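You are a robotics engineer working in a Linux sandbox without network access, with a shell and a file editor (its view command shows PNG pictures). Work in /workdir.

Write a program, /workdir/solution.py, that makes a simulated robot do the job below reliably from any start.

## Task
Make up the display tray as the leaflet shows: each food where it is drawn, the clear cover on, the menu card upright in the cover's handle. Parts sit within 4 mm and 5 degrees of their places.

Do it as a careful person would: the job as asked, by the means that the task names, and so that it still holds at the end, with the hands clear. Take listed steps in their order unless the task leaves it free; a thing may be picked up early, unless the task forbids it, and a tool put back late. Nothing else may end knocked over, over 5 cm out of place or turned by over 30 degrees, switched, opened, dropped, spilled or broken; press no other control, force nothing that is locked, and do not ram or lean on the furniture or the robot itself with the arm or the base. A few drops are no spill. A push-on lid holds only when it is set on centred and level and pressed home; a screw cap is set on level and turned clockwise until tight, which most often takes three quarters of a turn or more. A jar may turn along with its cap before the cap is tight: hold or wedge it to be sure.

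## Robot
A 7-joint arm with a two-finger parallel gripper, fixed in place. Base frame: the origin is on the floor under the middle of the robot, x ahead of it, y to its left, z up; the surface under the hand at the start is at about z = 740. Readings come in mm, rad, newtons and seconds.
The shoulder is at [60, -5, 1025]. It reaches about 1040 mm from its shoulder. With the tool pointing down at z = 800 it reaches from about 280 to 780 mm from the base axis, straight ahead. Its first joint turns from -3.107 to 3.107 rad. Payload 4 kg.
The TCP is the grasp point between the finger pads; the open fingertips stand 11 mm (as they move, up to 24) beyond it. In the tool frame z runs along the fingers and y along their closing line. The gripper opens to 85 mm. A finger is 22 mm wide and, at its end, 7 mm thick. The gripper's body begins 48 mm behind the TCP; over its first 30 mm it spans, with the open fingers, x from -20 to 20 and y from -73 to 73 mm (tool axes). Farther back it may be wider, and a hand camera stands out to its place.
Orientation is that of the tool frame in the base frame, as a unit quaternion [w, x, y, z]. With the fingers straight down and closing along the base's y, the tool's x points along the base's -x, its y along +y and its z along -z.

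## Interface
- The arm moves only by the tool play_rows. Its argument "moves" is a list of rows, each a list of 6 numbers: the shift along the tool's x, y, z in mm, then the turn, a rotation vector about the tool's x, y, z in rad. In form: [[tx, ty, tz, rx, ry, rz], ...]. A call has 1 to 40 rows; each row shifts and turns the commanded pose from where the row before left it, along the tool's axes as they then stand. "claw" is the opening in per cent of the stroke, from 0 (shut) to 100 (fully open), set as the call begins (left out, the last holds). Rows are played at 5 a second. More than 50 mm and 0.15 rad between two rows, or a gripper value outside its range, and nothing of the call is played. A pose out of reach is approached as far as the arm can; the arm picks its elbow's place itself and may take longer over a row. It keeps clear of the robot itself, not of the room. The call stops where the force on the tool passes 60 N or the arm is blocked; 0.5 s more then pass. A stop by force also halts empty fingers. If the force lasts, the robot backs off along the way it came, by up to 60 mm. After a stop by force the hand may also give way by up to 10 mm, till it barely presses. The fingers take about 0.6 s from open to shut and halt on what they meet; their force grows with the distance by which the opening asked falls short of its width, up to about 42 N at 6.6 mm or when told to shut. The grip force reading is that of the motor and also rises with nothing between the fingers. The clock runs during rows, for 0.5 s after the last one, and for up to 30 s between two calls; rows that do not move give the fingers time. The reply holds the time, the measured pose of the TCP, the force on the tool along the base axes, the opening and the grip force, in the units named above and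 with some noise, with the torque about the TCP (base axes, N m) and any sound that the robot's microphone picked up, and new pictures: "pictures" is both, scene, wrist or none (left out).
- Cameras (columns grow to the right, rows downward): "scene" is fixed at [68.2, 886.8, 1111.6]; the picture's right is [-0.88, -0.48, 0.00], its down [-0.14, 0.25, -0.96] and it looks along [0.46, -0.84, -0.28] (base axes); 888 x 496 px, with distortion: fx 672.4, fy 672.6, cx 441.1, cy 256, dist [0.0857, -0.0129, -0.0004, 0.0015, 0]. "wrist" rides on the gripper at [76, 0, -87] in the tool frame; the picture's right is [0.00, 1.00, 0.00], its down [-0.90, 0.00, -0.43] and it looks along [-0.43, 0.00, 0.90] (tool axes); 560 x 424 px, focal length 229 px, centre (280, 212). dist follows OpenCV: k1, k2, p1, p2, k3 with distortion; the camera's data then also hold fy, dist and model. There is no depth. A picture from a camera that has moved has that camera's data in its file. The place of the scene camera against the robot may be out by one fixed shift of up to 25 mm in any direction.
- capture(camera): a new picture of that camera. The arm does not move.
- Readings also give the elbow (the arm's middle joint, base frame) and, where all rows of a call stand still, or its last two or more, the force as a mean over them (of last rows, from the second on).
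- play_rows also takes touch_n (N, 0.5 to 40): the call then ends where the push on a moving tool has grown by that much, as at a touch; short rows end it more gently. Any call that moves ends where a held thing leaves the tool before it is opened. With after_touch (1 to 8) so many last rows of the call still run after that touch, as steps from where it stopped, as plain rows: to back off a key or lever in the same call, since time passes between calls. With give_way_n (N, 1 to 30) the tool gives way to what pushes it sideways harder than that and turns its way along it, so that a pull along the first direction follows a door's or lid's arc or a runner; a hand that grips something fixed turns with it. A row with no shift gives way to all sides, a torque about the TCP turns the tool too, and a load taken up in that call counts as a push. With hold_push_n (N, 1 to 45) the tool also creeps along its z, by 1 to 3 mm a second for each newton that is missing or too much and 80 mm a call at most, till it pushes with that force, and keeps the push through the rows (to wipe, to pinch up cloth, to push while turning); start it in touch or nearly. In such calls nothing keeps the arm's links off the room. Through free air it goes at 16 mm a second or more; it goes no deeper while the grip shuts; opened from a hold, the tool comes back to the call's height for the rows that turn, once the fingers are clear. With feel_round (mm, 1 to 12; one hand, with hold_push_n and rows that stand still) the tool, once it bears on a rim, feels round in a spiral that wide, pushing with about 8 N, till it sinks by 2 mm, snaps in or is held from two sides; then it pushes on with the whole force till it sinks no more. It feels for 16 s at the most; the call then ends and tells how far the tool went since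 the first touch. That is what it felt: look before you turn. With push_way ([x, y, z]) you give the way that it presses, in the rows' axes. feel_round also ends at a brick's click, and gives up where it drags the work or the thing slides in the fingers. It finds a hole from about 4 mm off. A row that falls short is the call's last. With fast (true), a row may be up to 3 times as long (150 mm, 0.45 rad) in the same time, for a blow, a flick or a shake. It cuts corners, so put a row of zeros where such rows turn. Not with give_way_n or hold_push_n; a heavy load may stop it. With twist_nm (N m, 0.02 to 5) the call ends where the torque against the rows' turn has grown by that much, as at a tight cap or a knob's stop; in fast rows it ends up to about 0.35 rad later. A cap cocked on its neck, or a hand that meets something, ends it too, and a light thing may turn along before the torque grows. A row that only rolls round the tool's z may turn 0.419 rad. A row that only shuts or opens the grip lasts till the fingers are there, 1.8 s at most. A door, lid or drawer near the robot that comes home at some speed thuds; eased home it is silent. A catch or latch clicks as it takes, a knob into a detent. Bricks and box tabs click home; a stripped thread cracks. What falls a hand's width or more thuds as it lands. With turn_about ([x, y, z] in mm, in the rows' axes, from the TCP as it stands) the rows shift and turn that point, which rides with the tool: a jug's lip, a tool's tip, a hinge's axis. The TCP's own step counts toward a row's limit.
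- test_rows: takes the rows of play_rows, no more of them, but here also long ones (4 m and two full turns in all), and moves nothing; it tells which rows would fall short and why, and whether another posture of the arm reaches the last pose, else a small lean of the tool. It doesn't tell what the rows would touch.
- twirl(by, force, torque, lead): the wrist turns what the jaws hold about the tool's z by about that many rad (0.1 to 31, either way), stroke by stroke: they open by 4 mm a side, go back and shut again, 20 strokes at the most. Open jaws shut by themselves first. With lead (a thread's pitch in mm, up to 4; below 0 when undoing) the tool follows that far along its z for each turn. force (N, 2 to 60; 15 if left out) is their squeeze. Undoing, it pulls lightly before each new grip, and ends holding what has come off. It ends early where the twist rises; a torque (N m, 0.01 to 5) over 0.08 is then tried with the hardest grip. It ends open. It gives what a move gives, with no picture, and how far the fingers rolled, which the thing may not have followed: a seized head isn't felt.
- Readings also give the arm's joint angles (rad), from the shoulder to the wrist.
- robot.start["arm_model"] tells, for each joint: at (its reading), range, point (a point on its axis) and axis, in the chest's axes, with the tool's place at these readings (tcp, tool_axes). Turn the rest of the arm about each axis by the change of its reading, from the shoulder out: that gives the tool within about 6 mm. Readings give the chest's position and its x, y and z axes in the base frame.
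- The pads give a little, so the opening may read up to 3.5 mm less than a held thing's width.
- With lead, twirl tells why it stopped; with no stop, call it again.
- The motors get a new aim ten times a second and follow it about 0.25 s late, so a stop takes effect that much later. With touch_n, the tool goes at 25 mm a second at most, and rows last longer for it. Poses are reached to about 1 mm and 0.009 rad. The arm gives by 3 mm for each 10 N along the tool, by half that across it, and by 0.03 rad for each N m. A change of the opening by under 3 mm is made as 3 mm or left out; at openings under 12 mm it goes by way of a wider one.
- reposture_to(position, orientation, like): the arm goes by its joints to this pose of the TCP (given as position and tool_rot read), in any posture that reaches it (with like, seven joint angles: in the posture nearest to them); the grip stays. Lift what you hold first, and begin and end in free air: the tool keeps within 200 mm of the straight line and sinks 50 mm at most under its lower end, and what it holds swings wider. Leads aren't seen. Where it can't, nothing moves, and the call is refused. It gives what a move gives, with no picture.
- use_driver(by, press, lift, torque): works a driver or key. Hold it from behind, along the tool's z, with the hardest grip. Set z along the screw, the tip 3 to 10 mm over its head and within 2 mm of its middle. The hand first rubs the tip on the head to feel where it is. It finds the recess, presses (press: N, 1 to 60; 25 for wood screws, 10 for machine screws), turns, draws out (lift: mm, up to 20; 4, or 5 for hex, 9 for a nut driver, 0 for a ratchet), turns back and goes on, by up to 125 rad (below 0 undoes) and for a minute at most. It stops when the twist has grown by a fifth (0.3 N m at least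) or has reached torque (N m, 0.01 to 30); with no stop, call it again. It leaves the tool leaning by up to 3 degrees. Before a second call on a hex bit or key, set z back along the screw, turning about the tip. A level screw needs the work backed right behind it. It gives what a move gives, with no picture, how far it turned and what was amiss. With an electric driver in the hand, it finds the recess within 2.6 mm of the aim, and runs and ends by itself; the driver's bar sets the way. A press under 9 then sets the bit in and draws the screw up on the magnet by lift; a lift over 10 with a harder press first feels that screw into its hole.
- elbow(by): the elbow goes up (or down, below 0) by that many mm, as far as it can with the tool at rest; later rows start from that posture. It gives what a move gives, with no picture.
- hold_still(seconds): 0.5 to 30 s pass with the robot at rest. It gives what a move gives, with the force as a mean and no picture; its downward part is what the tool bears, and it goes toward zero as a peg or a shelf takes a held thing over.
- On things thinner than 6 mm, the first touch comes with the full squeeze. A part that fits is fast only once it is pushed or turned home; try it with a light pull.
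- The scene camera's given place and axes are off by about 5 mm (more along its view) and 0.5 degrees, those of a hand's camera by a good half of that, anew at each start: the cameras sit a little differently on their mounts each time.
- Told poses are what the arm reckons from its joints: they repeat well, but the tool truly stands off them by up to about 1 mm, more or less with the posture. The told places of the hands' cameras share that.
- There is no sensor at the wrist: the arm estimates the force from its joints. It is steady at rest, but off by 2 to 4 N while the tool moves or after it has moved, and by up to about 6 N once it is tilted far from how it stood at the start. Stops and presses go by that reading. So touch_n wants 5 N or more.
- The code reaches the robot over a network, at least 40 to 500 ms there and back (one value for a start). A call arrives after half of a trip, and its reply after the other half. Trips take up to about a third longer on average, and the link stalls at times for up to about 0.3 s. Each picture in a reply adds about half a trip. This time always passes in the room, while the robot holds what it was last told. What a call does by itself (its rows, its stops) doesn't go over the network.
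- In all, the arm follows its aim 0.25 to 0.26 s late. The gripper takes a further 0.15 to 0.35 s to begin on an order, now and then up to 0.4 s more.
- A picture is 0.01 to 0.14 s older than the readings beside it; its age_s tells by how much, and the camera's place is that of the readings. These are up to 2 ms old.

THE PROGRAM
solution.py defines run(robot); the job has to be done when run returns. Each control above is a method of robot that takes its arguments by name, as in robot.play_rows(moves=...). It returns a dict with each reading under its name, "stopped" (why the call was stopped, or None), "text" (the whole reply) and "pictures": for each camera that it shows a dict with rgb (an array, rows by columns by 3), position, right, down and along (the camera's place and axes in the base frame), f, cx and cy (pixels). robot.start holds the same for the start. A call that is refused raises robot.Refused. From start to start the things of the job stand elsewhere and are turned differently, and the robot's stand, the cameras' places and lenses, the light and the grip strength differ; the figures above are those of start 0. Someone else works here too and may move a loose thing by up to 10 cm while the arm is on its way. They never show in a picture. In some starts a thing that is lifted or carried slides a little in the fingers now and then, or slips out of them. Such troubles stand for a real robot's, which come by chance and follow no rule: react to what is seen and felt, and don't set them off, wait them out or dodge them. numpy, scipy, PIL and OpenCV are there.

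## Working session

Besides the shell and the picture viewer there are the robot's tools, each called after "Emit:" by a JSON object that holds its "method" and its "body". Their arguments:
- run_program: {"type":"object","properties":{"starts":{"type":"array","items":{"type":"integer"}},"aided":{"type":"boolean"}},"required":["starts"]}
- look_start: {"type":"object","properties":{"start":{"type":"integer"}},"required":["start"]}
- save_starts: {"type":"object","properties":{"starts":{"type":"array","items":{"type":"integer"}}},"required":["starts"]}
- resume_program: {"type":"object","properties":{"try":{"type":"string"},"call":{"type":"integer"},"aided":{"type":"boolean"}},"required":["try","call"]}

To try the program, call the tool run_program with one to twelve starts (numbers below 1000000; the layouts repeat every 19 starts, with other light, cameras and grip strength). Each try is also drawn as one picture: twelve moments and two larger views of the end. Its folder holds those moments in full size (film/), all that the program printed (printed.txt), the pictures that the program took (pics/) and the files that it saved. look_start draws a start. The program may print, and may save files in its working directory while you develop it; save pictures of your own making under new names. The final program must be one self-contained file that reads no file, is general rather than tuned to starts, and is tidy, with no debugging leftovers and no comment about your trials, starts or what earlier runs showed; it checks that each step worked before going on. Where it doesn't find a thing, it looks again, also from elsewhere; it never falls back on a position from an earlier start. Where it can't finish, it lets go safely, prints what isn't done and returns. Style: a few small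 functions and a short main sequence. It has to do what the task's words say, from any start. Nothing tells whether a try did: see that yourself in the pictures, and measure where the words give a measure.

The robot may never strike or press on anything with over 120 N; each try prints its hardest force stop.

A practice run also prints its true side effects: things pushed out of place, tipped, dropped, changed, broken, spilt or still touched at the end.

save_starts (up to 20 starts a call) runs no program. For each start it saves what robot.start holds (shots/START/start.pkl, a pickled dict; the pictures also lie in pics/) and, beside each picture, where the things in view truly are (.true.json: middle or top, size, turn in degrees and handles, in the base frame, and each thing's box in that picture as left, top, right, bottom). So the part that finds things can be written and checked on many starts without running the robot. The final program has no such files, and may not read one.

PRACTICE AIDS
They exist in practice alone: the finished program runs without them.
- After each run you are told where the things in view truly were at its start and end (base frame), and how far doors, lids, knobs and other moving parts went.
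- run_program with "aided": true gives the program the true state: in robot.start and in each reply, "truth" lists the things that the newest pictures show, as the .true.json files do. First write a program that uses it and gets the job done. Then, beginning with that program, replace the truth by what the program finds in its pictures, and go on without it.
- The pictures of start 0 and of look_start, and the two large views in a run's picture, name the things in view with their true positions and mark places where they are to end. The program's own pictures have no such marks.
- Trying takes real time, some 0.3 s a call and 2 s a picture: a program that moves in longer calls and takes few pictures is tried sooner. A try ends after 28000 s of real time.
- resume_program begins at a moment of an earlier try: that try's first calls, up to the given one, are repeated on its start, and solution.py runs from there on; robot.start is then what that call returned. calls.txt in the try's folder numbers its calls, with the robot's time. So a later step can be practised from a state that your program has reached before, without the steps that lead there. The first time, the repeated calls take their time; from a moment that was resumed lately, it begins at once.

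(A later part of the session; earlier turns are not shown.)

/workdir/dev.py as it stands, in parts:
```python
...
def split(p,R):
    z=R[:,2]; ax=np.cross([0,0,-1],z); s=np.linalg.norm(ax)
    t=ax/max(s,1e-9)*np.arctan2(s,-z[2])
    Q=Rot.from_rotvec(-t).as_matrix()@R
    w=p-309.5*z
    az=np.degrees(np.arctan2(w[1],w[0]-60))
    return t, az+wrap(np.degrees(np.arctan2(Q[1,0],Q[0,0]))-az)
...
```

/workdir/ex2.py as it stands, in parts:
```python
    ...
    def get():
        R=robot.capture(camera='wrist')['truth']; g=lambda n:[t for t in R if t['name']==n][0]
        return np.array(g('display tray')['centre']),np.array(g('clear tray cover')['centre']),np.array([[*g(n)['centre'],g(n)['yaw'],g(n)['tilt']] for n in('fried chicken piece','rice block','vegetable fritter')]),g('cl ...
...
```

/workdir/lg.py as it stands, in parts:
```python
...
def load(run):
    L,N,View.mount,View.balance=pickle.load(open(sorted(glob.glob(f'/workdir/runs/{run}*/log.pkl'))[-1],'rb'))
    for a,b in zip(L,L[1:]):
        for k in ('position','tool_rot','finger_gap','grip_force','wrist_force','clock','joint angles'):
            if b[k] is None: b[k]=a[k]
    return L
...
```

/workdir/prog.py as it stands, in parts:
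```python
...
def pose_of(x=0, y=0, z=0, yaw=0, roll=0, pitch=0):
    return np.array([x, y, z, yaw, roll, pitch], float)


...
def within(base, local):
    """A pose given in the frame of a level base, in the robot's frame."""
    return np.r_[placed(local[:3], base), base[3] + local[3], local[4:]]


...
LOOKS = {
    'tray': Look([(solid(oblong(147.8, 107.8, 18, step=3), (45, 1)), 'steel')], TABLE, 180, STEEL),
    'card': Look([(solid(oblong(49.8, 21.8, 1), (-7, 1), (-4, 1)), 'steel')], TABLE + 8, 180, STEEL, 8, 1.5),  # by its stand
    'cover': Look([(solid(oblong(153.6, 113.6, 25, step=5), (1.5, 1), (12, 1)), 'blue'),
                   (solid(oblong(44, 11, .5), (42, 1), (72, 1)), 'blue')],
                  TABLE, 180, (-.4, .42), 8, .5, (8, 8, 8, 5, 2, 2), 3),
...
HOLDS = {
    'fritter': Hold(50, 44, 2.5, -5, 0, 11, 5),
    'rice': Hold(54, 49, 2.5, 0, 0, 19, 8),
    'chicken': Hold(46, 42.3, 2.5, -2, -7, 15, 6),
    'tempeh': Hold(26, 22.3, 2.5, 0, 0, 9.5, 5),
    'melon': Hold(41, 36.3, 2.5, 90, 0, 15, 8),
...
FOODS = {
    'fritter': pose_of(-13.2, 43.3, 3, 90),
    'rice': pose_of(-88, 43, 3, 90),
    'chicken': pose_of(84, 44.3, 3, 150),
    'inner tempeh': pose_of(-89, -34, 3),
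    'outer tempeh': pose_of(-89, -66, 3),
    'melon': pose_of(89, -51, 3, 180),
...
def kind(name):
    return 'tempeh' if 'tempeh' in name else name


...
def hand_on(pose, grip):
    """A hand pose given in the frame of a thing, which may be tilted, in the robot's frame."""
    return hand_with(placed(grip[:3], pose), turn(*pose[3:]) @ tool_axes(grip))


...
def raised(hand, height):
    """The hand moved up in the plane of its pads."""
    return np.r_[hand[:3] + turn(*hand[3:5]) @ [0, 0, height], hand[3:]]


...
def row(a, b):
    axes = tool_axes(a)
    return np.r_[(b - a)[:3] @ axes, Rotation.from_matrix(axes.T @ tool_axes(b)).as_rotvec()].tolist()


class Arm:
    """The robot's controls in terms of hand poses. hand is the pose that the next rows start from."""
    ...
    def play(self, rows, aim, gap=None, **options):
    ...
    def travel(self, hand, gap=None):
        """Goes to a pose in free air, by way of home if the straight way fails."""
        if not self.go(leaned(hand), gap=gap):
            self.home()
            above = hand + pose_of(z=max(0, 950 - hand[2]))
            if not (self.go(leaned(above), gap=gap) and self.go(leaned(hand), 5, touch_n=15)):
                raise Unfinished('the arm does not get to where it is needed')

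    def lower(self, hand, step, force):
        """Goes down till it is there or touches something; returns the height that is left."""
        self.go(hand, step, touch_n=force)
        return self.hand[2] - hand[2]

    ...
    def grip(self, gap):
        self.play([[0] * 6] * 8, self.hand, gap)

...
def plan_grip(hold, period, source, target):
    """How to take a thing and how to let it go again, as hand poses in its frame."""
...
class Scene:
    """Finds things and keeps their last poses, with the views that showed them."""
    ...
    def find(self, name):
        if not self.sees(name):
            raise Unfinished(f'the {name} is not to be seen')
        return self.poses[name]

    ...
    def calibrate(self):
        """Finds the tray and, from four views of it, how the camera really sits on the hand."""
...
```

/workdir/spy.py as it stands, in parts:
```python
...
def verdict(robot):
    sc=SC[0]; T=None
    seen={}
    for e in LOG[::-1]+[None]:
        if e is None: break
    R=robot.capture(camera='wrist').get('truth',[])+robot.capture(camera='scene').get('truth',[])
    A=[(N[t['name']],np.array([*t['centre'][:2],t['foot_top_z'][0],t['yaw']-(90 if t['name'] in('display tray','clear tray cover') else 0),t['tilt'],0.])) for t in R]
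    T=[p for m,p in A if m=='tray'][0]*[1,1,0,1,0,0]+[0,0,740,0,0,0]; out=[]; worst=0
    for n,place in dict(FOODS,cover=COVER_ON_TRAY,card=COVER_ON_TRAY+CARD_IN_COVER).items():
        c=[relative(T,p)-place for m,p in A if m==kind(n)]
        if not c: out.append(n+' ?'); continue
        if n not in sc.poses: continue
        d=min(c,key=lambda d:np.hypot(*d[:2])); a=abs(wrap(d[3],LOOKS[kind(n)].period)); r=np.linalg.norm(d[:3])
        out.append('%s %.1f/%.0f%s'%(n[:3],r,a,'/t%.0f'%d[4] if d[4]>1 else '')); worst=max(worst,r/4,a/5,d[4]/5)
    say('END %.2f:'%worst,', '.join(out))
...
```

Emit:
{"method": "run_program", "body": {"starts": [78,67], "aided": true}}

```text
start 78: the program ran to its end; ended at 611 s after 225 calls; force stops 0; side effects: show rice broken; show fritter broken; show chicken broken; show tempeh0 broken; show melon broken; picture: runs/059_start78/film.png
truly, at the start (base frame, mm): display tray middle [379.0, -482.0, 763.0], turned 90.0 degrees; rice block middle [741.0, -214.0, 763.0], turned -43.0 degrees; vegetable fritter middle [688.0, -276.0, 755.0], turned -113.0 degrees; fried chicken piece middle [630.0, -332.0, 759.0], turned -36.0 degrees; tempeh finger middle [678.0, -128.0, 753.0], turned -45.0 degrees; tempeh finger middle [643.0, -169.0, 753.0], turned -40.0 degrees; corn round middle [598.0, -215.0, 761.0], turned -133.0 degrees; watermelon block middle [551.0, -269.0, 757.0], turned -137.0 degrees; clear tray cover middle [95.0, -750.0, 776.0], turned -131.0 degrees; menu card middle [722.0, -385.0, 778.0], turned -145.0 degrees; portion pan middle [650.0, -235.0, 746.0], turned -133.0 degrees
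truly, at the end (base frame, mm): display tray middle [379.0, -482.0, 763.0], turned 90.0 degrees; rice block middle [718.0, -192.0, 763.0], turned -40.0 degrees; vegetable fritter middle [690.0, -276.0, 755.0], turned -114.0 degrees; fried chicken piece middle [631.0, -333.0, 759.0], turned -34.0 degrees; tempeh finger middle [678.0, -128.0, 753.0], turned -44.0 degrees; tempeh finger middle [643.0, -169.0, 753.0], turned -40.0 degrees; corn round middle [598.0, -216.0, 761.0], turned -134.0 degrees; watermelon block middle [551.0, -270.0, 757.0], turned -137.0 degrees; clear tray cover middle [95.0, -750.0, 776.0], turned -131.0 degrees; menu card middle [722.0, -385.0, 778.0], turned -145.0 degrees; portion pan middle [650.0, -236.0, 746.0], turned -133.0 degrees; card stand middle [722.0, -385.0, 751.0], turned -55.0 degrees
chicken 44.8:44.8/0.2! 44.3:44.0/0.1 43.8:44.0/0.0 43.3:43.2/0.5 42.8:43.2/0.0 42.3:42.8/1.3 41.8:42.8/1.0 41.3:42.0/0.1! 40.8:40.8/0.0 40.3:40.8/0.1 39.8:40.4/0.8 39.3:40.0/2.4 38.3:39.2/5.4 37.3:38.4/3.0!
fritter 46.5:46.0/0.9 46.0:45.2/2.5 45.5:45.6/1.4 45.0:44.4/2.5 44.5:46.0/0.2! 44.0:42.8/2.1 43.5:43.2/2.0 43.0:43.6/1.5 42.5:43.2/2.2 42.0:42.8/2.6 41.5:42.0/1.1! 41.0:40.0/2.3 40.0:40.4/2.3 39.0:39.6/1.5!
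rice 51.5:52.0/1.0 51.0:51.6/2.0 50.5:51.6/2.7 50.0:50.8/5.5 49.5:50.8/4.9 49.0:50.4/5.9 48.5:58.4/1.0! 48.0:52.0/0.0! 47.5:48.4/2.8 47.0:47.6/6.5 46.5:48.0/4.4 46.0:46.8/3.3! 45.0:46.4/5.1 44.0:46.0/10.4
inner tempeh 24.8:25.6/1.1 24.3:24.4/0.1! 23.8:24.4/0.0 23.3:23.2/0.1 22.8:23.2/0.0 22.3:22.4/0.3 21.8:22.0/1.8 21.3:22.0/0.9 20.8:22.0/1.7! 20.3:20.0/0.2 19.8:20.0/0.1 19.3:19.6/1.9 18.3:28.1/0.0! 17.3:17.6/2.4
melon 38.8:39.6/3.5 38.3:38.8/6.2 37.8:39.2/4.6 37.3:38.8/6.8 36.8:38.8/7.1 36.3:38.4/9.6 35.8:38.0/12.0 35.3:37.6/15.1 34.8:37.2/12.4 34.3:36.9/12.8 33.8:36.4/16.5 33.3:36.0/17.1 32.3:34.8/11.3 31.3:34.4/16.7
corn 43.5:44.8/3.5 43.0:44.8/8.6 42.5:44.8/10.8 42.0:44.8/11.2 41.5:44.8/15.1 41.0:44.8/19.3 40.5:44.8/22.3 40.0:44.8/23.4 39.5:44.8/24.7 39.0:44.8/31.6 38.5:44.8/39.5 38.0:44.8/39.6 37.0:44.8/39.6 36.0:44.8/40.6

start 67: the program ran to its end; ended at 640 s after 224 calls; force stops 0; side effects: none; picture: runs/059_start67/film.png
truly, at the start (base frame, mm): display tray middle [682.0, -83.0, 763.0], turned 176.0 degrees; rice block middle [648.0, 379.0, 763.0], turned 12.0 degrees; vegetable fritter middle [669.0, 300.0, 755.0], turned -58.0 degrees; fried chicken piece middle [682.0, 220.0, 759.0], turned 19.0 degrees; tempeh finger middle [542.0, 377.0, 753.0], turned 10.0 degrees; tempeh finger middle [556.0, 324.0, 753.0], turned 15.0 degrees; corn round middle [567.0, 261.0, 761.0], turned -78.0 degrees; watermelon block middle [585.0, 191.0, 757.0], turned -82.0 degrees; clear tray cover middle [575.0, -455.0, 776.0], turned -149.0 degrees; menu card middle [790.0, 249.0, 778.0], turned -90.0 degrees; portion pan middle [614.0, 292.0, 746.0], turned -78.0 degrees; card stand middle [791.0, 249.0, 751.0], turned 0.0 degrees
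truly, at the end (base frame, mm): display tray middle [682.0, -83.0, 763.0], turned 176.0 degrees; rice block middle [649.0, 380.0, 763.0], turned 12.0 degrees; vegetable fritter middle [668.0, 301.0, 755.0], turned -58.0 degrees; fried chicken piece middle [683.0, 221.0, 759.0], turned 20.0 degrees; tempeh finger middle [542.0, 377.0, 753.0], turned 10.0 degrees; tempeh finger middle [555.0, 325.0, 753.0], turned 15.0 degrees; corn round middle [568.0, 261.0, 761.0], turned -80.0 degrees; watermelon block middle [586.0, 192.0, 757.0], turned -82.0 degrees; clear tray cover middle [575.0, -455.0, 776.0], turned -149.0 degrees; menu card middle [790.0, 249.0, 778.0], turned -90.0 degrees; portion pan middle [614.0, 292.0, 746.0], turned -78.0 degrees; card stand middle [791.0, 249.0, 751.0], turned 0.0 degrees
chicken 44.8:46.5/2.6 44.3:46.5/3.3 43.8:45.9/3.5 43.3:45.9/4.9 42.8:45.9/4.8 42.3:45.9/5.4 41.8:45.6/7.3 41.3:45.6/8.7 40.8:45.6/9.2 40.3:45.6/9.7 39.8:45.6/10.5 39.3:45.3/11.7 38.3:45.3/12.2 37.3:45.3/16.5
fritter 46.5:49.2/0.0! 46.0:46.8/1.1 45.5:46.8/1.7 45.0:47.7/0.0! 44.5:45.6/1.9 44.0:45.3/1.4 43.5:53.1/0.0! 43.0:44.4/2.6 42.5:47.7/9.2! 42.0:44.1/3.2 41.5:43.2/3.3 41.0:43.2/3.1 40.0:42.3/4.3 39.0:42.0/5.5
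rice 51.5:52.8/2.1 51.0:52.8/2.2 50.5:52.5/3.0 50.0:51.9/3.4 49.5:51.9/3.9 49.0:51.6/6.1 48.5:51.6/5.5 48.0:51.3/8.4 47.5:51.3/7.1 47.0:51.3/7.9 46.5:50.7/10.0 46.0:50.7/9.4 45.0:50.7/11.2 44.0:50.4/12.2
inner tempeh 24.8:25.5/1.4 24.3:25.5/1.6 23.8:25.2/3.1 23.3:25.2/4.0 22.8:25.2/4.1 22.3:25.2/5.4 21.8:25.2/5.7 21.3:24.9/7.7 20.8:24.9/7.8 20.3:24.9/9.8 19.8:24.9/11.4 19.3:24.9/11.9 18.3:24.3/12.1 17.3:24.3/16.5
melon 38.8:39.9/1.9 38.3:39.9/2.0 37.8:39.6/3.1 37.3:39.3/3.3 36.8:39.3/4.4 36.3:38.7/4.7 35.8:38.7/6.1 35.3:38.4/6.9 34.8:38.4/8.0 34.3:38.4/7.9 33.8:38.1/9.9 33.3:38.1/10.1 32.3:38.1/11.7 31.3:37.2/11.4
corn 43.5:44.7/1.7 43.0:44.7/4.5 42.5:44.7/3.9 42.0:44.7/4.2 41.5:44.7/6.0 41.0:44.7/7.7 40.5:44.7/8.1 40.0:44.7/10.1 39.5:44.7/9.9 39.0:44.7/11.7 38.5:44.7/12.1 38.0:44.4/12.2 37.0:44.4/16.5 36.0:44.4/20.5
```

```bash
cd /workdir && cat > solution.py <<'E'
def run(robot):
    r=robot.capture(camera='scene')
    print([t for t in r.get('truth',[]) if 'chick' in t['name']])
    r=robot.play_rows(moves=[[0]*6]*8,claw=100*42.3/85,pictures='scene')
    print(r['finger_gap'],r['grip_force'],r['stopped'],r['position'],r['wrist_force'])
    print([t for t in r.get('truth',[]) if 'chick' in t['name']])
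    for g in (49.5,42.3)*4:
        r=robot.play_rows(moves=[[0]*6]*8,claw=100*g/85)
        print(g,r['finger_gap'],r['grip_force'],r['stopped'],r['position'],r['wrist_force'])
E
grep -n "broken\|crush\|dent" -il *.py *.out 2>/dev/null; cat ex2.py | head -40
```

```text
import sys; sys.path.insert(0,'/workdir')
from prog import *
def run(robot):
    arm=Arm(robot); arm.asked=0; rng=np.random.default_rng(1)
    def get():
        R=robot.capture(camera='wrist')['truth']; g=lambda n:[t for t in R if t['name']==n][0]
        return np.array(g('display tray')['centre']),np.array(g('clear tray cover')['centre']),np.array([[*g(n)['centre'],g(n)['yaw'],g(n)['tilt']] for n in('fried chicken piece','rice block','vegetable fritter')]),g('clear tray cover')['tilt']
    h0=arm.hand.copy(); T,C,F,_=get(); base=h0[:2]-C[:2]; out=[]
    for k in range(70):
        d=rng.uniform(-3.2,3.2,2); h=h0.copy(); h[:2]=base+T[:2]+d
        arm.go(h); arm.lower(raised(h,-21),2,7); z=arm.hand[2]; T2,C2,F2,tl=get(); 
        jump=np.abs(F2-F).max()>4
        out.append('%s(%.0f %.0f)%.0f%s'%('JUMP' if jump else '',*(C2-T2)[:2],C2[2]-813,'' if tl<1 else 't')); T,F=T2,F2
        arm.go(raised(arm.hand,20),5)
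    print(' '.join(out))
```

Emit:
{"method": "resume_program", "body": {"try": "055_start78", "call": 68, "aided": true}}

```text
start 78: the program ran to its end; ended at 193 s after 10 calls; force stops 0; side effects: show chicken broken; picture: runs/060_start78/film.png
truly, at the start (base frame, mm): display tray middle [379.0, -482.0, 763.0], turned 90.0 degrees; rice block middle [741.0, -214.0, 763.0], turned -43.0 degrees; vegetable fritter middle [688.0, -276.0, 755.0], turned -113.0 degrees; fried chicken piece middle [630.0, -332.0, 759.0], turned -36.0 degrees; tempeh finger middle [678.0, -128.0, 753.0], turned -45.0 degrees; tempeh finger middle [643.0, -169.0, 753.0], turned -40.0 degrees; corn round middle [598.0, -215.0, 761.0], turned -133.0 degrees; watermelon block middle [551.0, -269.0, 757.0], turned -137.0 degrees; clear tray cover middle [95.0, -750.0, 776.0], turned -131.0 degrees; menu card middle [722.0, -385.0, 778.0], turned -145.0 degrees; portion pan middle [650.0, -235.0, 746.0], turned -133.0 degrees
truly, at the end (base frame, mm): display tray middle [381.0, -482.0, 763.0], turned 90.0 degrees; rice block middle [295.0, -439.0, 762.0], turned -90.0 degrees; vegetable fritter middle [369.0, -439.0, 754.0], turned 90.0 degrees; fried chicken piece middle [630.0, -333.0, 759.0], turned -34.0 degrees; tempeh finger middle [678.0, -128.0, 753.0], turned -45.0 degrees; tempeh finger middle [643.0, -169.0, 753.0], turned -40.0 degrees; corn round middle [598.0, -215.0, 761.0], turned -133.0 degrees; watermelon block middle [551.0, -269.0, 757.0], turned -137.0 degrees; clear tray cover middle [95.0, -750.0, 776.0], turned -131.0 degrees; menu card middle [722.0, -385.0, 778.0], turned -145.0 degrees; portion pan middle [650.0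, -235.0, 746.0], turned -133.0 degrees; card stand middle [722.0, -385.0, 751.0], turned -55.0 degrees; leaflet middle [574.0, -747.0, 873.0], turned -135.0 degrees
[{'name': 'fried chicken piece', 'centre': [630.0, -332.0, 759.0], 'size': [71.0, 48.0, 30.0], 'yaw': -36.0, 'tilt': 0, 'foot_top_z': [744.0, 774.0]}]
43.6 0.0 stopped in row 7: the held thing left the tool; the commanded pose is now the measured one [625.2, -330.2, 771.6] [-0.2, 2.4, 0.9]
[{'name': 'fried chicken piece', 'centre': [630.0, -333.0, 759.0], 'size': [71.0, 48.0, 30.0], 'yaw': -34.0, 'tilt': 0, 'foot_top_z': [744.0, 774.0]}]
49.5 49.6 0.0 None [625.2, -330.2, 771.6] [-0.2, 2.4, 1.0]
42.3 42.8 0.0 None [625.2, -330.2, 771.6] [-0.2, 2.3, 1.1]
49.5 49.6 0.0 None [625.2, -330.2, 771.6] [-0.2, 2.4, 1.1]
42.3 42.8 0.1 None [625.2, -330.2, 771.6] [-0.1, 2.4, 1.1]
49.5 49.6 0.0 None [625.2, -330.2, 771.6] [-0.2, 2.4, 1.0]
42.3 42.8 0.1 None [625.2, -330.2, 771.6] [-0.3, 2.4, 1.0]
49.5 49.6 0.0 None [625.2, -330.2, 771.6] [-0.2, 2.4, 1.0]
42.3 42.8 0.1 None [625.2, -330.2, 771.6] [-0.2, 2.3, 0.9]
```

```bash
cd /workdir && cat > solution.py <<'E'
def run(robot):
    out=[]
    for g in (46.1,49.5,45.5,49.5,45,49.5,46.1,43,49.5,45.4,42.3,49.5,44.5,49.5,44,49.5,43,49.5,42.3,49.5,42.3):
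        r=robot.play_rows(moves=[[0]*6]*8,claw=100*g/85)
        if g<49: out.append('%.1f:%.1f/%.1f%s'%(g,r['finger_gap'],r['grip_force'],'!' if r['stopped'] else ''))
    print(' '.join(out))
E
```

```text
(no output)
```

Emit:
{"method": "resume_program", "body": {"try": "055_start78", "call": 68}}

```text
start 78: the program ran to its end; ended at 223 s after 21 calls; force stops 0; side effects: show chicken is still touched; picture: runs/061_start78/film.png
truly, at the start (base frame, mm): display tray middle [379.0, -482.0, 763.0], turned 90.0 degrees; rice block middle [741.0, -214.0, 763.0], turned -43.0 degrees; vegetable fritter middle [688.0, -276.0, 755.0], turned -113.0 degrees; fried chicken piece middle [630.0, -332.0, 759.0], turned -36.0 degrees; tempeh finger middle [678.0, -128.0, 753.0], turned -45.0 degrees; tempeh finger middle [643.0, -169.0, 753.0], turned -40.0 degrees; corn round middle [598.0, -215.0, 761.0], turned -133.0 degrees; watermelon block middle [551.0, -269.0, 757.0], turned -137.0 degrees; clear tray cover middle [95.0, -750.0, 776.0], turned -131.0 degrees; menu card middle [722.0, -385.0, 778.0], turned -145.0 degrees; portion pan middle [650.0, -235.0, 746.0], turned -133.0 degrees
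truly, at the end (base frame, mm): display tray middle [381.0, -482.0, 763.0], turned 90.0 degrees; rice block middle [295.0, -439.0, 762.0], turned -90.0 degrees; vegetable fritter middle [369.0, -439.0, 754.0], turned 90.0 degrees; fried chicken piece middle [631.0, -333.0, 759.0], turned -33.0 degrees; tempeh finger middle [678.0, -128.0, 753.0], turned -45.0 degrees; tempeh finger middle [643.0, -169.0, 753.0], turned -40.0 degrees; corn round middle [598.0, -215.0, 761.0], turned -133.0 degrees; watermelon block middle [551.0, -269.0, 757.0], turned -137.0 degrees; clear tray cover middle [95.0, -750.0, 776.0], turned -131.0 degrees; menu card middle [722.0, -385.0, 778.0], turned -145.0 degrees; portion pan middle [650.0, -235.0, 746.0], turned -133.0 degrees; card stand middle [722.0, -385.0, 751.0], turned -55.0 degrees; leaflet middle [574.0, -747.0, 873.0], turned -135.0 degrees
46.1:46.8/1.0 45.5:45.6/5.0 45.0:46.0/3.8 46.1:46.8/0.1 43.0:44.8/9.9 45.4:46.0/2.8 42.3:44.4/10.1 44.5:45.2/5.3 44.0:45.2/5.5 43.0:45.2/6.9 42.3:44.8/9.7 42.3:44.8/9.2
```

```bash
cd /workdir && python - <<'E'
import glob,pickle,numpy as np
out=[]
for f in sorted(glob.glob('runs/0[3-5][0-9]_*/log.pkl')):
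    try: L=pickle.load(open(f,'rb'))[0]
    except Exception as x: continue
    d={}
    for i,e in enumerate(L):
        st=[x.split(':')[0] for x in e['stack']]
        if 'pick_up' in st and 'grip' in st and e.get('grip_force',0)>.4:
            n=[x.split(':')[1] for x in e['stack'] if x.startswith('pick_up:')][0]; d[n]=e['grip_force']
    if 'corn' in d and 'cover' in d: out.append((d['corn'],d['cover'],d.get('chicken'),d.get('inner tempeh'),d.get('fritter'),f.split('/')[1][9:]))
print(*sorted(out),sep='\n')
E
cat > ex11.py <<'E'
# many squeezes under one policy, counting dents
import sys; sys.path.insert(0,'/workdir')
import prog
from prog import *
POLICY=open('/workdir/policy').read().strip()
def run(robot):
    arm=Arm(robot); sc=Scene(arm); sc.calibrate(); rng=np.random.default_rng(5)
    for name in ('chicken','fritter','rice','inner tempeh','outer tempeh','melon'):
        hold=HOLDS[kind(name)]; sc.find(name)
        take,give=plan_grip(hold,LOOKS[kind(name)].period,sc.poses[name],within(sc.poses['tray'],FOODS[name]))
        hand=hand_on(sc.poses[name],take)
        arm.travel(raised(hand,60),hold.width+14); arm.lower(hand,5,10); out=[]; less=0
        for k in range(16):
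            aim=hand+pose_of(*rng.uniform(-.8,.8,2),0,rng.uniform(-2,2))
            arm.play([row(arm.hand,aim)]+[[0]*6]*4,aim,hold.width+8-less)
            steps=eval(POLICY,dict(w=hold.width-less,s=hold.squeeze-less)); bang=''
            for g in steps: arm.grip(g); bang+='!' if arm.stopped else ''
            out.append('%.0f%s'%(arm.squeeze,bang))
            if name!='fritter' and arm.squeeze<2: less+=2.7; out[-1]+='D'
            if less>6: break
        print(name,' '.join(out))
        arm.grip(hold.width+10); arm.travel(raised(hand,80))
E
echo "(w+3.5,s)" > policy
printf "import sys; sys.path.insert(0,'/workdir')\nfrom ex11 import run\n" > solution.py
```

```text
(8.0, 20.8, 5.9, 5.2, 2.1, '67')
(10.8, 37.8, 7.4, 7.2, 1.9, '45')
(10.9, 28.5, 7.4, 7.8, 1.5, '50')
(11.1, 23.5, 8.4, 9.9, 0.6, '69')
(11.5, 30.1, 6.9, 7.0, 1.4, '43')
(11.6, 41.1, 7.3, 7.1, 2.8, '48')
(11.6, 44.5, 7.9, 10.4, 2.4, '53')
(11.9, 44.3, 7.2, 8.0, 2.9, '52')
(12.0, 41.6, 8.0, 8.2, 1.9, '77')
(12.2, 32.0, 8.2, 4.9, 1.7, '74')
(12.6, 21.0, 7.2, 5.5, 1.8, '73')
(12.6, 27.0, 9.1, 8.8, 4.3, '59')
(12.6, 43.8, 8.2, 8.7, 2.0, '42')
(13.0, 30.3, 6.7, 5.9, 2.2, '75')
(13.1, 27.6, 7.9, 7.9, 2.0, '58')
(13.1, 27.7, 7.4, 7.6, 2.1, '51')
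(13.7, 29.4, 10.0, 10.6, 2.9, '66')
(14.1, 25.0, 9.2, 9.0, 3.8, '70')
(14.6, 30.8, 7.6, 6.2, 2.7, '57')
(14.8, 36.7, 6.8, 6.9, 2.0, '46')
(14.9, 37.8, 9.0, 9.6, 2.1, '40')
(16.0, 43.0, 8.1, 9.6, 1.4, '72')
(16.6, 35.5, 8.6, 7.3, 2.1, '76')
(17.0, 29.8, 8.6, 9.2, 1.3, '54')
(17.0, 43.9, 8.2, 13.3, 3.4, '47')
(17.4, 30.7, 7.1, 8.1, 1.7, '65')
(18.1, 38.2, 8.0, 9.6, 2.3, '68')
(18.3, 30.8, 10.2, 10.1, 1.2, '65')
(19.2, 41.0, 10.6, 12.9, 3.6, '78')
(19.5, 29.7, 7.6, 10.6, 3.3, '22')
(20.6, 36.1, 10.1, 11.5, 1.7, '71')
(21.0, 43.7, 8.1, 8.3, 1.4, '55')
(21.2, 36.6, 7.0, 8.2, 2.3, '36')
(21.3, 43.6, 8.8, 8.3, 1.7, '60')
(21.8, 36.7, 7.2, 9.7, 2.3, '36')
(23.9, 42.2, 9.6, 11.0, 3.7, '44')
```

Emit:
{"method": "run_program", "body": {"starts": [78,44,60]}}

```text
start 78: the program ran to its end; ended at 841 s after 345 calls; force stops 0; side effects: show chicken broken; picture: runs/062_start78/film.png
truly, at the start (base frame, mm): display tray middle [379.0, -482.0, 763.0], turned 90.0 degrees; rice block middle [741.0, -214.0, 763.0], turned -43.0 degrees; vegetable fritter middle [688.0, -276.0, 755.0], turned -113.0 degrees; fried chicken piece middle [630.0, -332.0, 759.0], turned -36.0 degrees; tempeh finger middle [678.0, -128.0, 753.0], turned -45.0 degrees; tempeh finger middle [643.0, -169.0, 753.0], turned -40.0 degrees; corn round middle [598.0, -215.0, 761.0], turned -133.0 degrees; watermelon block middle [551.0, -269.0, 757.0], turned -137.0 degrees; clear tray cover middle [95.0, -750.0, 776.0], turned -131.0 degrees; menu card middle [722.0, -385.0, 778.0], turned -145.0 degrees; portion pan middle [650.0, -235.0, 746.0], turned -133.0 degrees
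truly, at the end (base frame, mm): display tray middle [379.0, -482.0, 763.0], turned 90.0 degrees; rice block middle [740.0, -213.0, 763.0], turned -43.0 degrees; vegetable fritter middle [689.0, -276.0, 755.0], turned -115.0 degrees; fried chicken piece middle [634.0, -335.0, 759.0], turned -34.0 degrees; tempeh finger middle [680.0, -129.0, 753.0], turned -45.0 degrees; tempeh finger middle [645.0, -169.0, 753.0], turned -41.0 degrees; corn round middle [598.0, -215.0, 761.0], turned -133.0 degrees; watermelon block middle [553.0, -268.0, 757.0], turned -135.0 degrees; clear tray cover middle [95.0, -750.0, 776.0], turned -131.0 degrees; menu card middle [722.0, -385.0, 778.0], turned -145.0 degrees; portion pan middle [650.0, -235.0, 746.0], turned -133.0 degrees; card stand middle [722.0, -385.0, 751.0], turned -55.0 degrees
chicken 10 12 11 11 12 11 9 8 10 10 10 9 10 0!D 5 32!
fritter 0! 1! 2 0! 0! 2 2 1 2 1 2 2 0! 2 0! 0!
rice 10 10 10 11 11 9 11 10 11 10 10 10 11 10 11 11
inner tempeh 10 10 11 11 11 11 11 11 11 11 11 11 11 11 12 11
outer tempeh 11 10 11 11 12 11 11 11 11 11 11 11 11 11 11 11
melon 10 11 11 10 10 10 10 10 10 9 11 11 12 11 10 11

start 44: the program ran to its end; ended at 789 s after 329 calls; force stops 0; side effects: show melon broken; picture: runs/062_start44/film.png
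truly, at the start (base frame, mm): display tray middle [655.0, 158.0, 763.0], turned -94.0 degrees; rice block middle [591.0, 548.0, 763.0], turned 16.0 degrees; vegetable fritter middle [617.0, 471.0, 755.0], turned -54.0 degrees; fried chicken piece middle [635.0, 392.0, 759.0], turned 23.0 degrees; tempeh finger middle [485.0, 539.0, 753.0], turned 14.0 degrees; tempeh finger middle [502.0, 487.0, 753.0], turned 19.0 degrees; corn round middle [518.0, 425.0, 761.0], turned -74.0 degrees; watermelon block middle [540.0, 357.0, 757.0], turned -78.0 degrees; clear tray cover middle [682.0, -291.0, 776.0], turned -73.0 degrees; menu card middle [759.0, 345.0, 778.0], turned -98.0 degrees; portion pan middle [563.0, 459.0, 746.0], turned -74.0 degrees
truly, at the end (base frame, mm): display tray middle [655.0, 158.0, 763.0], turned -94.0 degrees; rice block middle [595.0, 550.0, 763.0], turned 20.0 degrees; vegetable fritter middle [618.0, 471.0, 755.0], turned -54.0 degrees; fried chicken piece middle [640.0, 394.0, 759.0], turned 23.0 degrees; tempeh finger middle [483.0, 538.0, 753.0], turned 13.0 degrees; tempeh finger middle [504.0, 488.0, 753.0], turned 19.0 degrees; corn round middle [518.0, 425.0, 761.0], turned -74.0 degrees; watermelon block middle [539.0, 357.0, 757.0], turned -77.0 degrees; clear tray cover middle [682.0, -291.0, 776.0], turned -73.0 degrees; menu card middle [759.0, 345.0, 778.0], turned -98.0 degrees; portion pan middle [563.0, 459.0, 746.0], turned -74.0 degrees; card stand middle [760.0, 345.0, 751.0], turned -8.0 degrees
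chicken 8 11 11 11 9 11 12 11 11 11 12 11 11 12 12 11
fritter 0! 1 2 1 1! 1 1 2 2 2 2 2 1 2 2 2
rice 11 11 10 11 10 10 12 11 11 11 12 12 11 11 12 11
inner tempeh 12 11 11 11 11 11 11 11 11 11 11 12 11 11 11 12
outer tempeh 12 11 11 11 11 11 12 11 12 11 12 12 11 11 11 11
melon 8 8 8 8 8 8 8 0!D 0!D 2 2D

start 60: the program ran to its end; ended at 885 s after 344 calls; force stops 0; side effects: none; picture: runs/062_start60/film.png
truly, at the start (base frame, mm): display tray middle [595.0, -70.0, 763.0], turned -95.0 degrees; rice block middle [571.0, 429.0, 763.0], turned 1.0 degrees; vegetable fritter middle [576.0, 347.0, 755.0], turned -69.0 degrees; fried chicken piece middle [574.0, 266.0, 759.0], turned 8.0 degrees; tempeh finger middle [467.0, 446.0, 753.0], turned -1.0 degrees; tempeh finger middle [470.0, 393.0, 753.0], turned 4.0 degrees; corn round middle [469.0, 328.0, 761.0], turned -89.0 degrees; watermelon block middle [473.0, 257.0, 757.0], turned -93.0 degrees; clear tray cover middle [640.0, -391.0, 776.0], turned 98.0 degrees; menu card middle [783.0, 185.0, 778.0], turned -88.0 degrees; portion pan middle [521.0, 350.0, 746.0], turned -89.0 degrees; card stand middle [784.0, 185.0, 751.0], turned 2.0 degrees
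truly, at the end (base frame, mm): display tray middle [595.0, -70.0, 763.0], turned -95.0 degrees; rice block middle [571.0, 430.0, 763.0], turned 5.0 degrees; vegetable fritter middle [575.0, 350.0, 755.0], turned -69.0 degrees; fried chicken piece middle [578.0, 268.0, 759.0], turned 8.0 degrees; tempeh finger middle [465.0, 447.0, 753.0], turned -1.0 degrees; tempeh finger middle [468.0, 392.0, 753.0], turned 3.0 degrees; corn round middle [469.0, 328.0, 761.0], turned -89.0 degrees; watermelon block middle [473.0, 257.0, 757.0], turned -91.0 degrees; clear tray cover middle [640.0, -391.0, 776.0], turned 98.0 degrees; menu card middle [783.0, 185.0, 778.0], turned -88.0 degrees; portion pan middle [521.0, 350.0, 746.0], turned -89.0 degrees; card stand middle [784.0, 185.0, 751.0], turned 2.0 degrees
chicken 9 10 8 9 9 9 9 12 10 11 10 12 10 11 9 12
fritter 2 2 3 2 3 1 3 2 3 2 3 2 2 2 2 2
rice 8 9 9 6 8 8 8 9 7 7 8 9 9 9 9 9
inner tempeh 12 9 9 9 8 9 8 9 8 9 9 9 9 9 9 8
outer tempeh 9 8 9 8 9 9 8 9 8 8 9 8 9 8 9 9
melon 8 8 9 8 9 9 8 9 8 8 9 8 8 9 9 9
```

```bash
cd /workdir && cat > ex11.py <<'E'
# many squeezes under one policy, counting dents
import sys; sys.path.insert(0,'/workdir')
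import prog
from prog import *
POLICY=open('/workdir/policy').read().strip()
def run(robot):
    arm=Arm(robot); sc=Scene(arm); sc.calibrate(); rng=np.random.default_rng(5); res=[]
    for name in ('chicken','rice','inner tempeh','outer tempeh','melon'):
        hold=HOLDS[kind(name)]; sc.find(name); out=[]; bangs=0; dent=''
        for k in range(60):
            if k%15==0:
                if k: arm.grip(hold.width+10); arm.travel(raised(arm.hand,80)); sc.find(name)
                take,give=plan_grip(hold,LOOKS[kind(name)].period,sc.poses[name],within(sc.poses['tray'],FOODS[name]))
                hand=hand_on(sc.poses[name],take)
                arm.travel(raised(hand,60),hold.width+14); arm.lower(hand,5,10)
            aim=hand+pose_of(*rng.uniform(-.8,.8,2),0,rng.uniform(-2,2))
            steps=eval(POLICY,dict(w=hold.width,s=hold.squeeze))
            arm.play([[0]*6]*3+[row(arm.hand,aim)]+[[0]*6]*3,aim,steps[0]); log=[]
            for g in steps[1:]: arm.grip(g); bangs+=bool(arm.stopped); log.append('%.1f/%.0f%s'%(arm.gap,arm.squeeze,'!' if arm.stopped else ''))
            if arm.squeeze<1.5:
                arm.grip(steps[0]); arm.grip(hold.squeeze); log.append('re %.1f/%.0f'%(arm.gap,arm.squeeze))
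                dent+=' [%d: %s]'%(k,' '.join(log))
                if arm.squeeze<4: dent+='DENT'; break
            else: out.append(arm.squeeze)
        res.append('%s n=%d F=%.0f !%d%s'%(name[:3],len(out),np.median(out or [0]),bangs,dent))
        arm.grip(hold.width+10); arm.travel(raised(arm.hand,80))
    print(POLICY,'; '.join(res))
E
echo "(w+3.5,s)" > policy
```

```text
(no output)
```

Emit:
{"method": "run_program", "body": {"starts": [78,44,47], "aided": true}}

```text
start 78: the program ran to its end; ended at 1338 s after 519 calls; force stops 0; side effects: show chicken broken; show melon broken; picture: runs/063_start78/film.png
truly, at the start (base frame, mm): display tray middle [379.0, -482.0, 763.0], turned 90.0 degrees; rice block middle [741.0, -214.0, 763.0], turned -43.0 degrees; vegetable fritter middle [688.0, -276.0, 755.0], turned -113.0 degrees; fried chicken piece middle [630.0, -332.0, 759.0], turned -36.0 degrees; tempeh finger middle [678.0, -128.0, 753.0], turned -45.0 degrees; tempeh finger middle [643.0, -169.0, 753.0], turned -40.0 degrees; corn round middle [598.0, -215.0, 761.0], turned -133.0 degrees; watermelon block middle [551.0, -269.0, 757.0], turned -137.0 degrees; clear tray cover middle [95.0, -750.0, 776.0], turned -131.0 degrees; menu card middle [722.0, -385.0, 778.0], turned -145.0 degrees; portion pan middle [650.0, -235.0, 746.0], turned -133.0 degrees
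truly, at the end (base frame, mm): display tray middle [379.0, -482.0, 763.0], turned 90.0 degrees; rice block middle [739.0, -218.0, 763.0], turned -42.0 degrees; vegetable fritter middle [688.0, -276.0, 755.0], turned -113.0 degrees; fried chicken piece middle [630.0, -333.0, 759.0], turned -35.0 degrees; tempeh finger middle [674.0, -131.0, 753.0], turned -45.0 degrees; tempeh finger middle [642.0, -174.0, 753.0], turned -41.0 degrees; corn round middle [598.0, -215.0, 761.0], turned -133.0 degrees; watermelon block middle [549.0, -270.0, 757.0], turned -137.0 degrees; clear tray cover middle [95.0, -750.0, 776.0], turned -131.0 degrees; menu card middle [722.0, -385.0, 778.0], turned -145.0 degrees; portion pan middle [650.0, -236.0, 746.0], turned -133.0 degrees; card stand middle [722.0, -385.0, 751.0], turned -55.0 degrees
(w+3.5,s) chi n=1 F=10 !1 [1: 42.0/1! re 42.8/0]DENT; ric n=60 F=10 !0; inn n=60 F=11 !0; out n=60 F=11 !0; mel n=19 F=10 !1 [19: 36.9/0 re 36.9/0]DENT

start 44: the program ran to its end; ended at 1595 s after 634 calls; force stops 0; side effects: none; picture: runs/063_start44/film.png
truly, at the start (base frame, mm): display tray middle [655.0, 158.0, 763.0], turned -94.0 degrees; rice block middle [591.0, 548.0, 763.0], turned 16.0 degrees; vegetable fritter middle [617.0, 471.0, 755.0], turned -54.0 degrees; fried chicken piece middle [635.0, 392.0, 759.0], turned 23.0 degrees; tempeh finger middle [485.0, 539.0, 753.0], turned 14.0 degrees; tempeh finger middle [502.0, 487.0, 753.0], turned 19.0 degrees; corn round middle [518.0, 425.0, 761.0], turned -74.0 degrees; watermelon block middle [540.0, 357.0, 757.0], turned -78.0 degrees; clear tray cover middle [682.0, -291.0, 776.0], turned -73.0 degrees; menu card middle [759.0, 345.0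, 778.0], turned -98.0 degrees; portion pan middle [563.0, 459.0, 746.0], turned -74.0 degrees
truly, at the end (base frame, mm): display tray middle [655.0, 158.0, 763.0], turned -94.0 degrees; rice block middle [595.0, 556.0, 763.0], turned 17.0 degrees; vegetable fritter middle [617.0, 471.0, 755.0], turned -54.0 degrees; fried chicken piece middle [650.0, 402.0, 759.0], turned 25.0 degrees; tempeh finger middle [484.0, 541.0, 753.0], turned 16.0 degrees; tempeh finger middle [506.0, 494.0, 753.0], turned 19.0 degrees; corn round middle [519.0, 426.0, 761.0], turned -74.0 degrees; watermelon block middle [542.0, 359.0, 757.0], turned -77.0 degrees; clear tray cover middle [682.0, -291.0, 776.0], turned -73.0 degrees; menu card middle [759.0, 345.0, 778.0], turned -98.0 degrees; portion pan middle [563.0, 459.0, 746.0], turned -74.0 degrees; card stand middle [760.0, 345.0, 751.0], turned -8.0 degrees
(w+3.5,s) chi n=60 F=11 !0; ric n=60 F=11 !0; inn n=60 F=11 !0; out n=60 F=11 !0; mel n=14 F=8 !1 [14: 37.1/1! re 37.4/4]DENT

start 47: the program ran to its end; ended at 1506 s after 572 calls; force stops 0; side effects: show chicken broken; show tempeh1 broken; picture: runs/063_start47/film.png
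truly, at the start (base frame, mm): display tray middle [625.0, -114.0, 763.0], turned 91.0 degrees; rice block middle [567.0, 266.0, 763.0], turned 0.0 degrees; vegetable fritter middle [572.0, 185.0, 755.0], turned -70.0 degrees; fried chicken piece middle [568.0, 103.0, 759.0], turned 7.0 degrees; tempeh finger middle [463.0, 285.0, 753.0], turned -2.0 degrees; tempeh finger middle [466.0, 231.0, 753.0], turned 3.0 degrees; corn round middle [464.0, 167.0, 761.0], turned -90.0 degrees; watermelon block middle [467.0, 95.0, 757.0], turned -94.0 degrees; clear tray cover middle [560.0, -478.0, 776.0], turned 39.0 degrees; menu card middle [706.0, 165.0, 778.0], turned -87.0 degrees; portion pan middle [516.0, 188.0, 746.0], turned -90.0 degrees; card stand middle [707.0, 165.0, 751.0], turned 3.0 degrees
truly, at the end (base frame, mm): display tray middle [625.0, -114.0, 763.0], turned 91.0 degrees; rice block middle [568.0, 266.0, 763.0], turned 0.0 degrees; vegetable fritter middle [572.0, 184.0, 755.0], turned -70.0 degrees; fried chicken piece middle [568.0, 103.0, 759.0], turned 7.0 degrees; tempeh finger middle [464.0, 288.0, 753.0], turned -2.0 degrees; tempeh finger middle [462.0, 233.0, 753.0], turned 1.0 degrees; corn round middle [464.0, 167.0, 761.0], turned -90.0 degrees; watermelon block middle [466.0, 95.0, 757.0], turned -96.0 degrees; clear tray cover middle [560.0, -478.0, 776.0], turned 39.0 degrees; menu card middle [706.0, 165.0, 778.0], turned -87.0 degrees; portion pan middle [516.0, 187.0, 746.0], turned -90.0 degrees; card stand middle [707.0, 165.0, 751.0], turned 3.0 degrees
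(w+3.5,s) chi n=2 F=11 !1 [2: 42.8/0! re 42.8/0]DENT; ric n=60 F=10 !0; inn n=60 F=11 !0; out n=42 F=9 !2 [42: 22.0/0 re 22.0/0]DENT; mel n=60 F=9 !0
```

```bash
cd /workdir && echo "(w+3.5,(w+3.5+s)/2,s)" > policy
```

```text
(no output)
```

Emit:
{"method": "run_program", "body": {"starts": [78,44,47], "aided": true}}

```text
start 78: the program ran to its end; ended at 1753 s after 706 calls; force stops 0; side effects: show chicken broken; show melon broken; picture: runs/064_start78/film.png
truly, at the start (base frame, mm): display tray middle [379.0, -482.0, 763.0], turned 90.0 degrees; rice block middle [741.0, -214.0, 763.0], turned -43.0 degrees; vegetable fritter middle [688.0, -276.0, 755.0], turned -113.0 degrees; fried chicken piece middle [630.0, -332.0, 759.0], turned -36.0 degrees; tempeh finger middle [678.0, -128.0, 753.0], turned -45.0 degrees; tempeh finger middle [643.0, -169.0, 753.0], turned -40.0 degrees; corn round middle [598.0, -215.0, 761.0], turned -133.0 degrees; watermelon block middle [551.0, -269.0, 757.0], turned -137.0 degrees; clear tray cover middle [95.0, -750.0, 776.0], turned -131.0 degrees; menu card middle [722.0, -385.0, 778.0], turned -145.0 degrees; portion pan middle [650.0, -235.0, 746.0], turned -133.0 degrees
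truly, at the end (base frame, mm): display tray middle [379.0, -482.0, 763.0], turned 90.0 degrees; rice block middle [742.0, -218.0, 763.0], turned -42.0 degrees; vegetable fritter middle [688.0, -276.0, 755.0], turned -113.0 degrees; fried chicken piece middle [634.0, -335.0, 759.0], turned -34.0 degrees; tempeh finger middle [679.0, -133.0, 753.0], turned -47.0 degrees; tempeh finger middle [644.0, -173.0, 753.0], turned -40.0 degrees; corn round middle [598.0, -215.0, 761.0], turned -133.0 degrees; watermelon block middle [551.0, -270.0, 757.0], turned -137.0 degrees; clear tray cover middle [95.0, -750.0, 776.0], turned -131.0 degrees; menu card middle [722.0, -385.0, 778.0], turned -145.0 degrees; portion pan middle [650.0, -236.0, 746.0], turned -133.0 degrees; card stand middle [722.0, -385.0, 751.0], turned -55.0 degrees
(w+3.5,(w+3.5+s)/2,s) chi n=15 F=10 !1 [15: 46.0/0 42.4/1! re 42.8/0]DENT; ric n=60 F=11 !0; inn n=60 F=9 !0; out n=60 F=9 !0; mel n=0 F=0 !1 [0: 40.8/0 38.4/0! re 36.4/0]DENT

start 44: the program ran to its end; ended at 1839 s after 762 calls; force stops 0; side effects: show chicken broken; show melon broken; picture: runs/064_start44/film.png
truly, at the start (base frame, mm): display tray middle [655.0, 158.0, 763.0], turned -94.0 degrees; rice block middle [591.0, 548.0, 763.0], turned 16.0 degrees; vegetable fritter middle [617.0, 471.0, 755.0], turned -54.0 degrees; fried chicken piece middle [635.0, 392.0, 759.0], turned 23.0 degrees; tempeh finger middle [485.0, 539.0, 753.0], turned 14.0 degrees; tempeh finger middle [502.0, 487.0, 753.0], turned 19.0 degrees; corn round middle [518.0, 425.0, 761.0], turned -74.0 degrees; watermelon block middle [540.0, 357.0, 757.0], turned -78.0 degrees; clear tray cover middle [682.0, -291.0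, 776.0], turned -73.0 degrees; menu card middle [759.0, 345.0, 778.0], turned -98.0 degrees; portion pan middle [563.0, 459.0, 746.0], turned -74.0 degrees
truly, at the end (base frame, mm): display tray middle [655.0, 158.0, 763.0], turned -94.0 degrees; rice block middle [594.0, 549.0, 763.0], turned 17.0 degrees; vegetable fritter middle [617.0, 471.0, 755.0], turned -54.0 degrees; fried chicken piece middle [642.0, 397.0, 759.0], turned 25.0 degrees; tempeh finger middle [487.0, 542.0, 753.0], turned 13.0 degrees; tempeh finger middle [503.0, 489.0, 753.0], turned 19.0 degrees; corn round middle [519.0, 425.0, 761.0], turned -74.0 degrees; watermelon block middle [541.0, 358.0, 757.0], turned -77.0 degrees; clear tray cover middle [682.0, -291.0, 776.0], turned -73.0 degrees; menu card middle [759.0, 345.0, 778.0], turned -98.0 degrees; portion pan middle [563.0, 459.0, 746.0], turned -74.0 degrees; card stand middle [760.0, 345.0, 751.0], turned -8.0 degrees
(w+3.5,(w+3.5+s)/2,s) chi n=32 F=4 !3 [32: 46.4/0 42.5/0! re 42.9/1]DENT; ric n=60 F=11 !0; inn n=60 F=11 !0; out n=60 F=12 !0; mel n=0 F=0 !1 [0: 40.6/1 38.2/0! re 35.9/0]DENT

start 47: the program ran to its end; ended at 1680 s after 657 calls; force stops 0; side effects: show chicken broken; show melon broken; picture: runs/064_start47/film.png
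truly, at the start (base frame, mm): display tray middle [625.0, -114.0, 763.0], turned 91.0 degrees; rice block middle [567.0, 266.0, 763.0], turned 0.0 degrees; vegetable fritter middle [572.0, 185.0, 755.0], turned -70.0 degrees; fried chicken piece middle [568.0, 103.0, 759.0], turned 7.0 degrees; tempeh finger middle [463.0, 285.0, 753.0], turned -2.0 degrees; tempeh finger middle [466.0, 231.0, 753.0], turned 3.0 degrees; corn round middle [464.0, 167.0, 761.0], turned -90.0 degrees; watermelon block middle [467.0, 95.0, 757.0], turned -94.0 degrees; clear tray cover middle [560.0, -478.0, 776.0], turned 39.0 degrees; menu card middle [706.0, 165.0, 778.0], turned -87.0 degrees; portion pan middle [516.0, 188.0, 746.0], turned -90.0 degrees; card stand middle [707.0, 165.0, 751.0], turned 3.0 degrees
truly, at the end (base frame, mm): display tray middle [625.0, -114.0, 763.0], turned 91.0 degrees; rice block middle [570.0, 267.0, 763.0], turned 0.0 degrees; vegetable fritter middle [572.0, 184.0, 755.0], turned -70.0 degrees; fried chicken piece middle [569.0, 104.0, 759.0], turned 7.0 degrees; tempeh finger middle [465.0, 287.0, 753.0], turned -2.0 degrees; tempeh finger middle [468.0, 232.0, 753.0], turned 2.0 degrees; corn round middle [464.0, 167.0, 761.0], turned -90.0 degrees; watermelon block middle [467.0, 96.0, 757.0], turned -93.0 degrees; clear tray cover middle [560.0, -478.0, 776.0], turned 39.0 degrees; menu card middle [706.0, 165.0, 778.0], turned -87.0 degrees; portion pan middle [516.0, 188.0, 746.0], turned -90.0 degrees; card stand middle [707.0, 165.0, 751.0], turned 3.0 degrees
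(w+3.5,(w+3.5+s)/2,s) chi n=0 F=0 !1 [0: 46.0/5 42.8/0! re 42.8/0]DENT; ric n=60 F=10 !0; inn n=60 F=11 !0; out n=60 F=12 !0; mel n=1 F=9 !1 [1: 40.4/1 36.4/0! re 36.4/1]DENT
```

```bash
cd /workdir && sed -i "s/for name in ('chicken','rice','inner tempeh','outer tempeh','melon'):/for name in ('chicken','melon','inner tempeh'):/; s/range(60)/range(120)/" ex11.py && echo "(w+3.5,s+1.2)" > policy && cat solution.py
```

```text
import sys; sys.path.insert(0,'/workdir')
from ex11 import run
```

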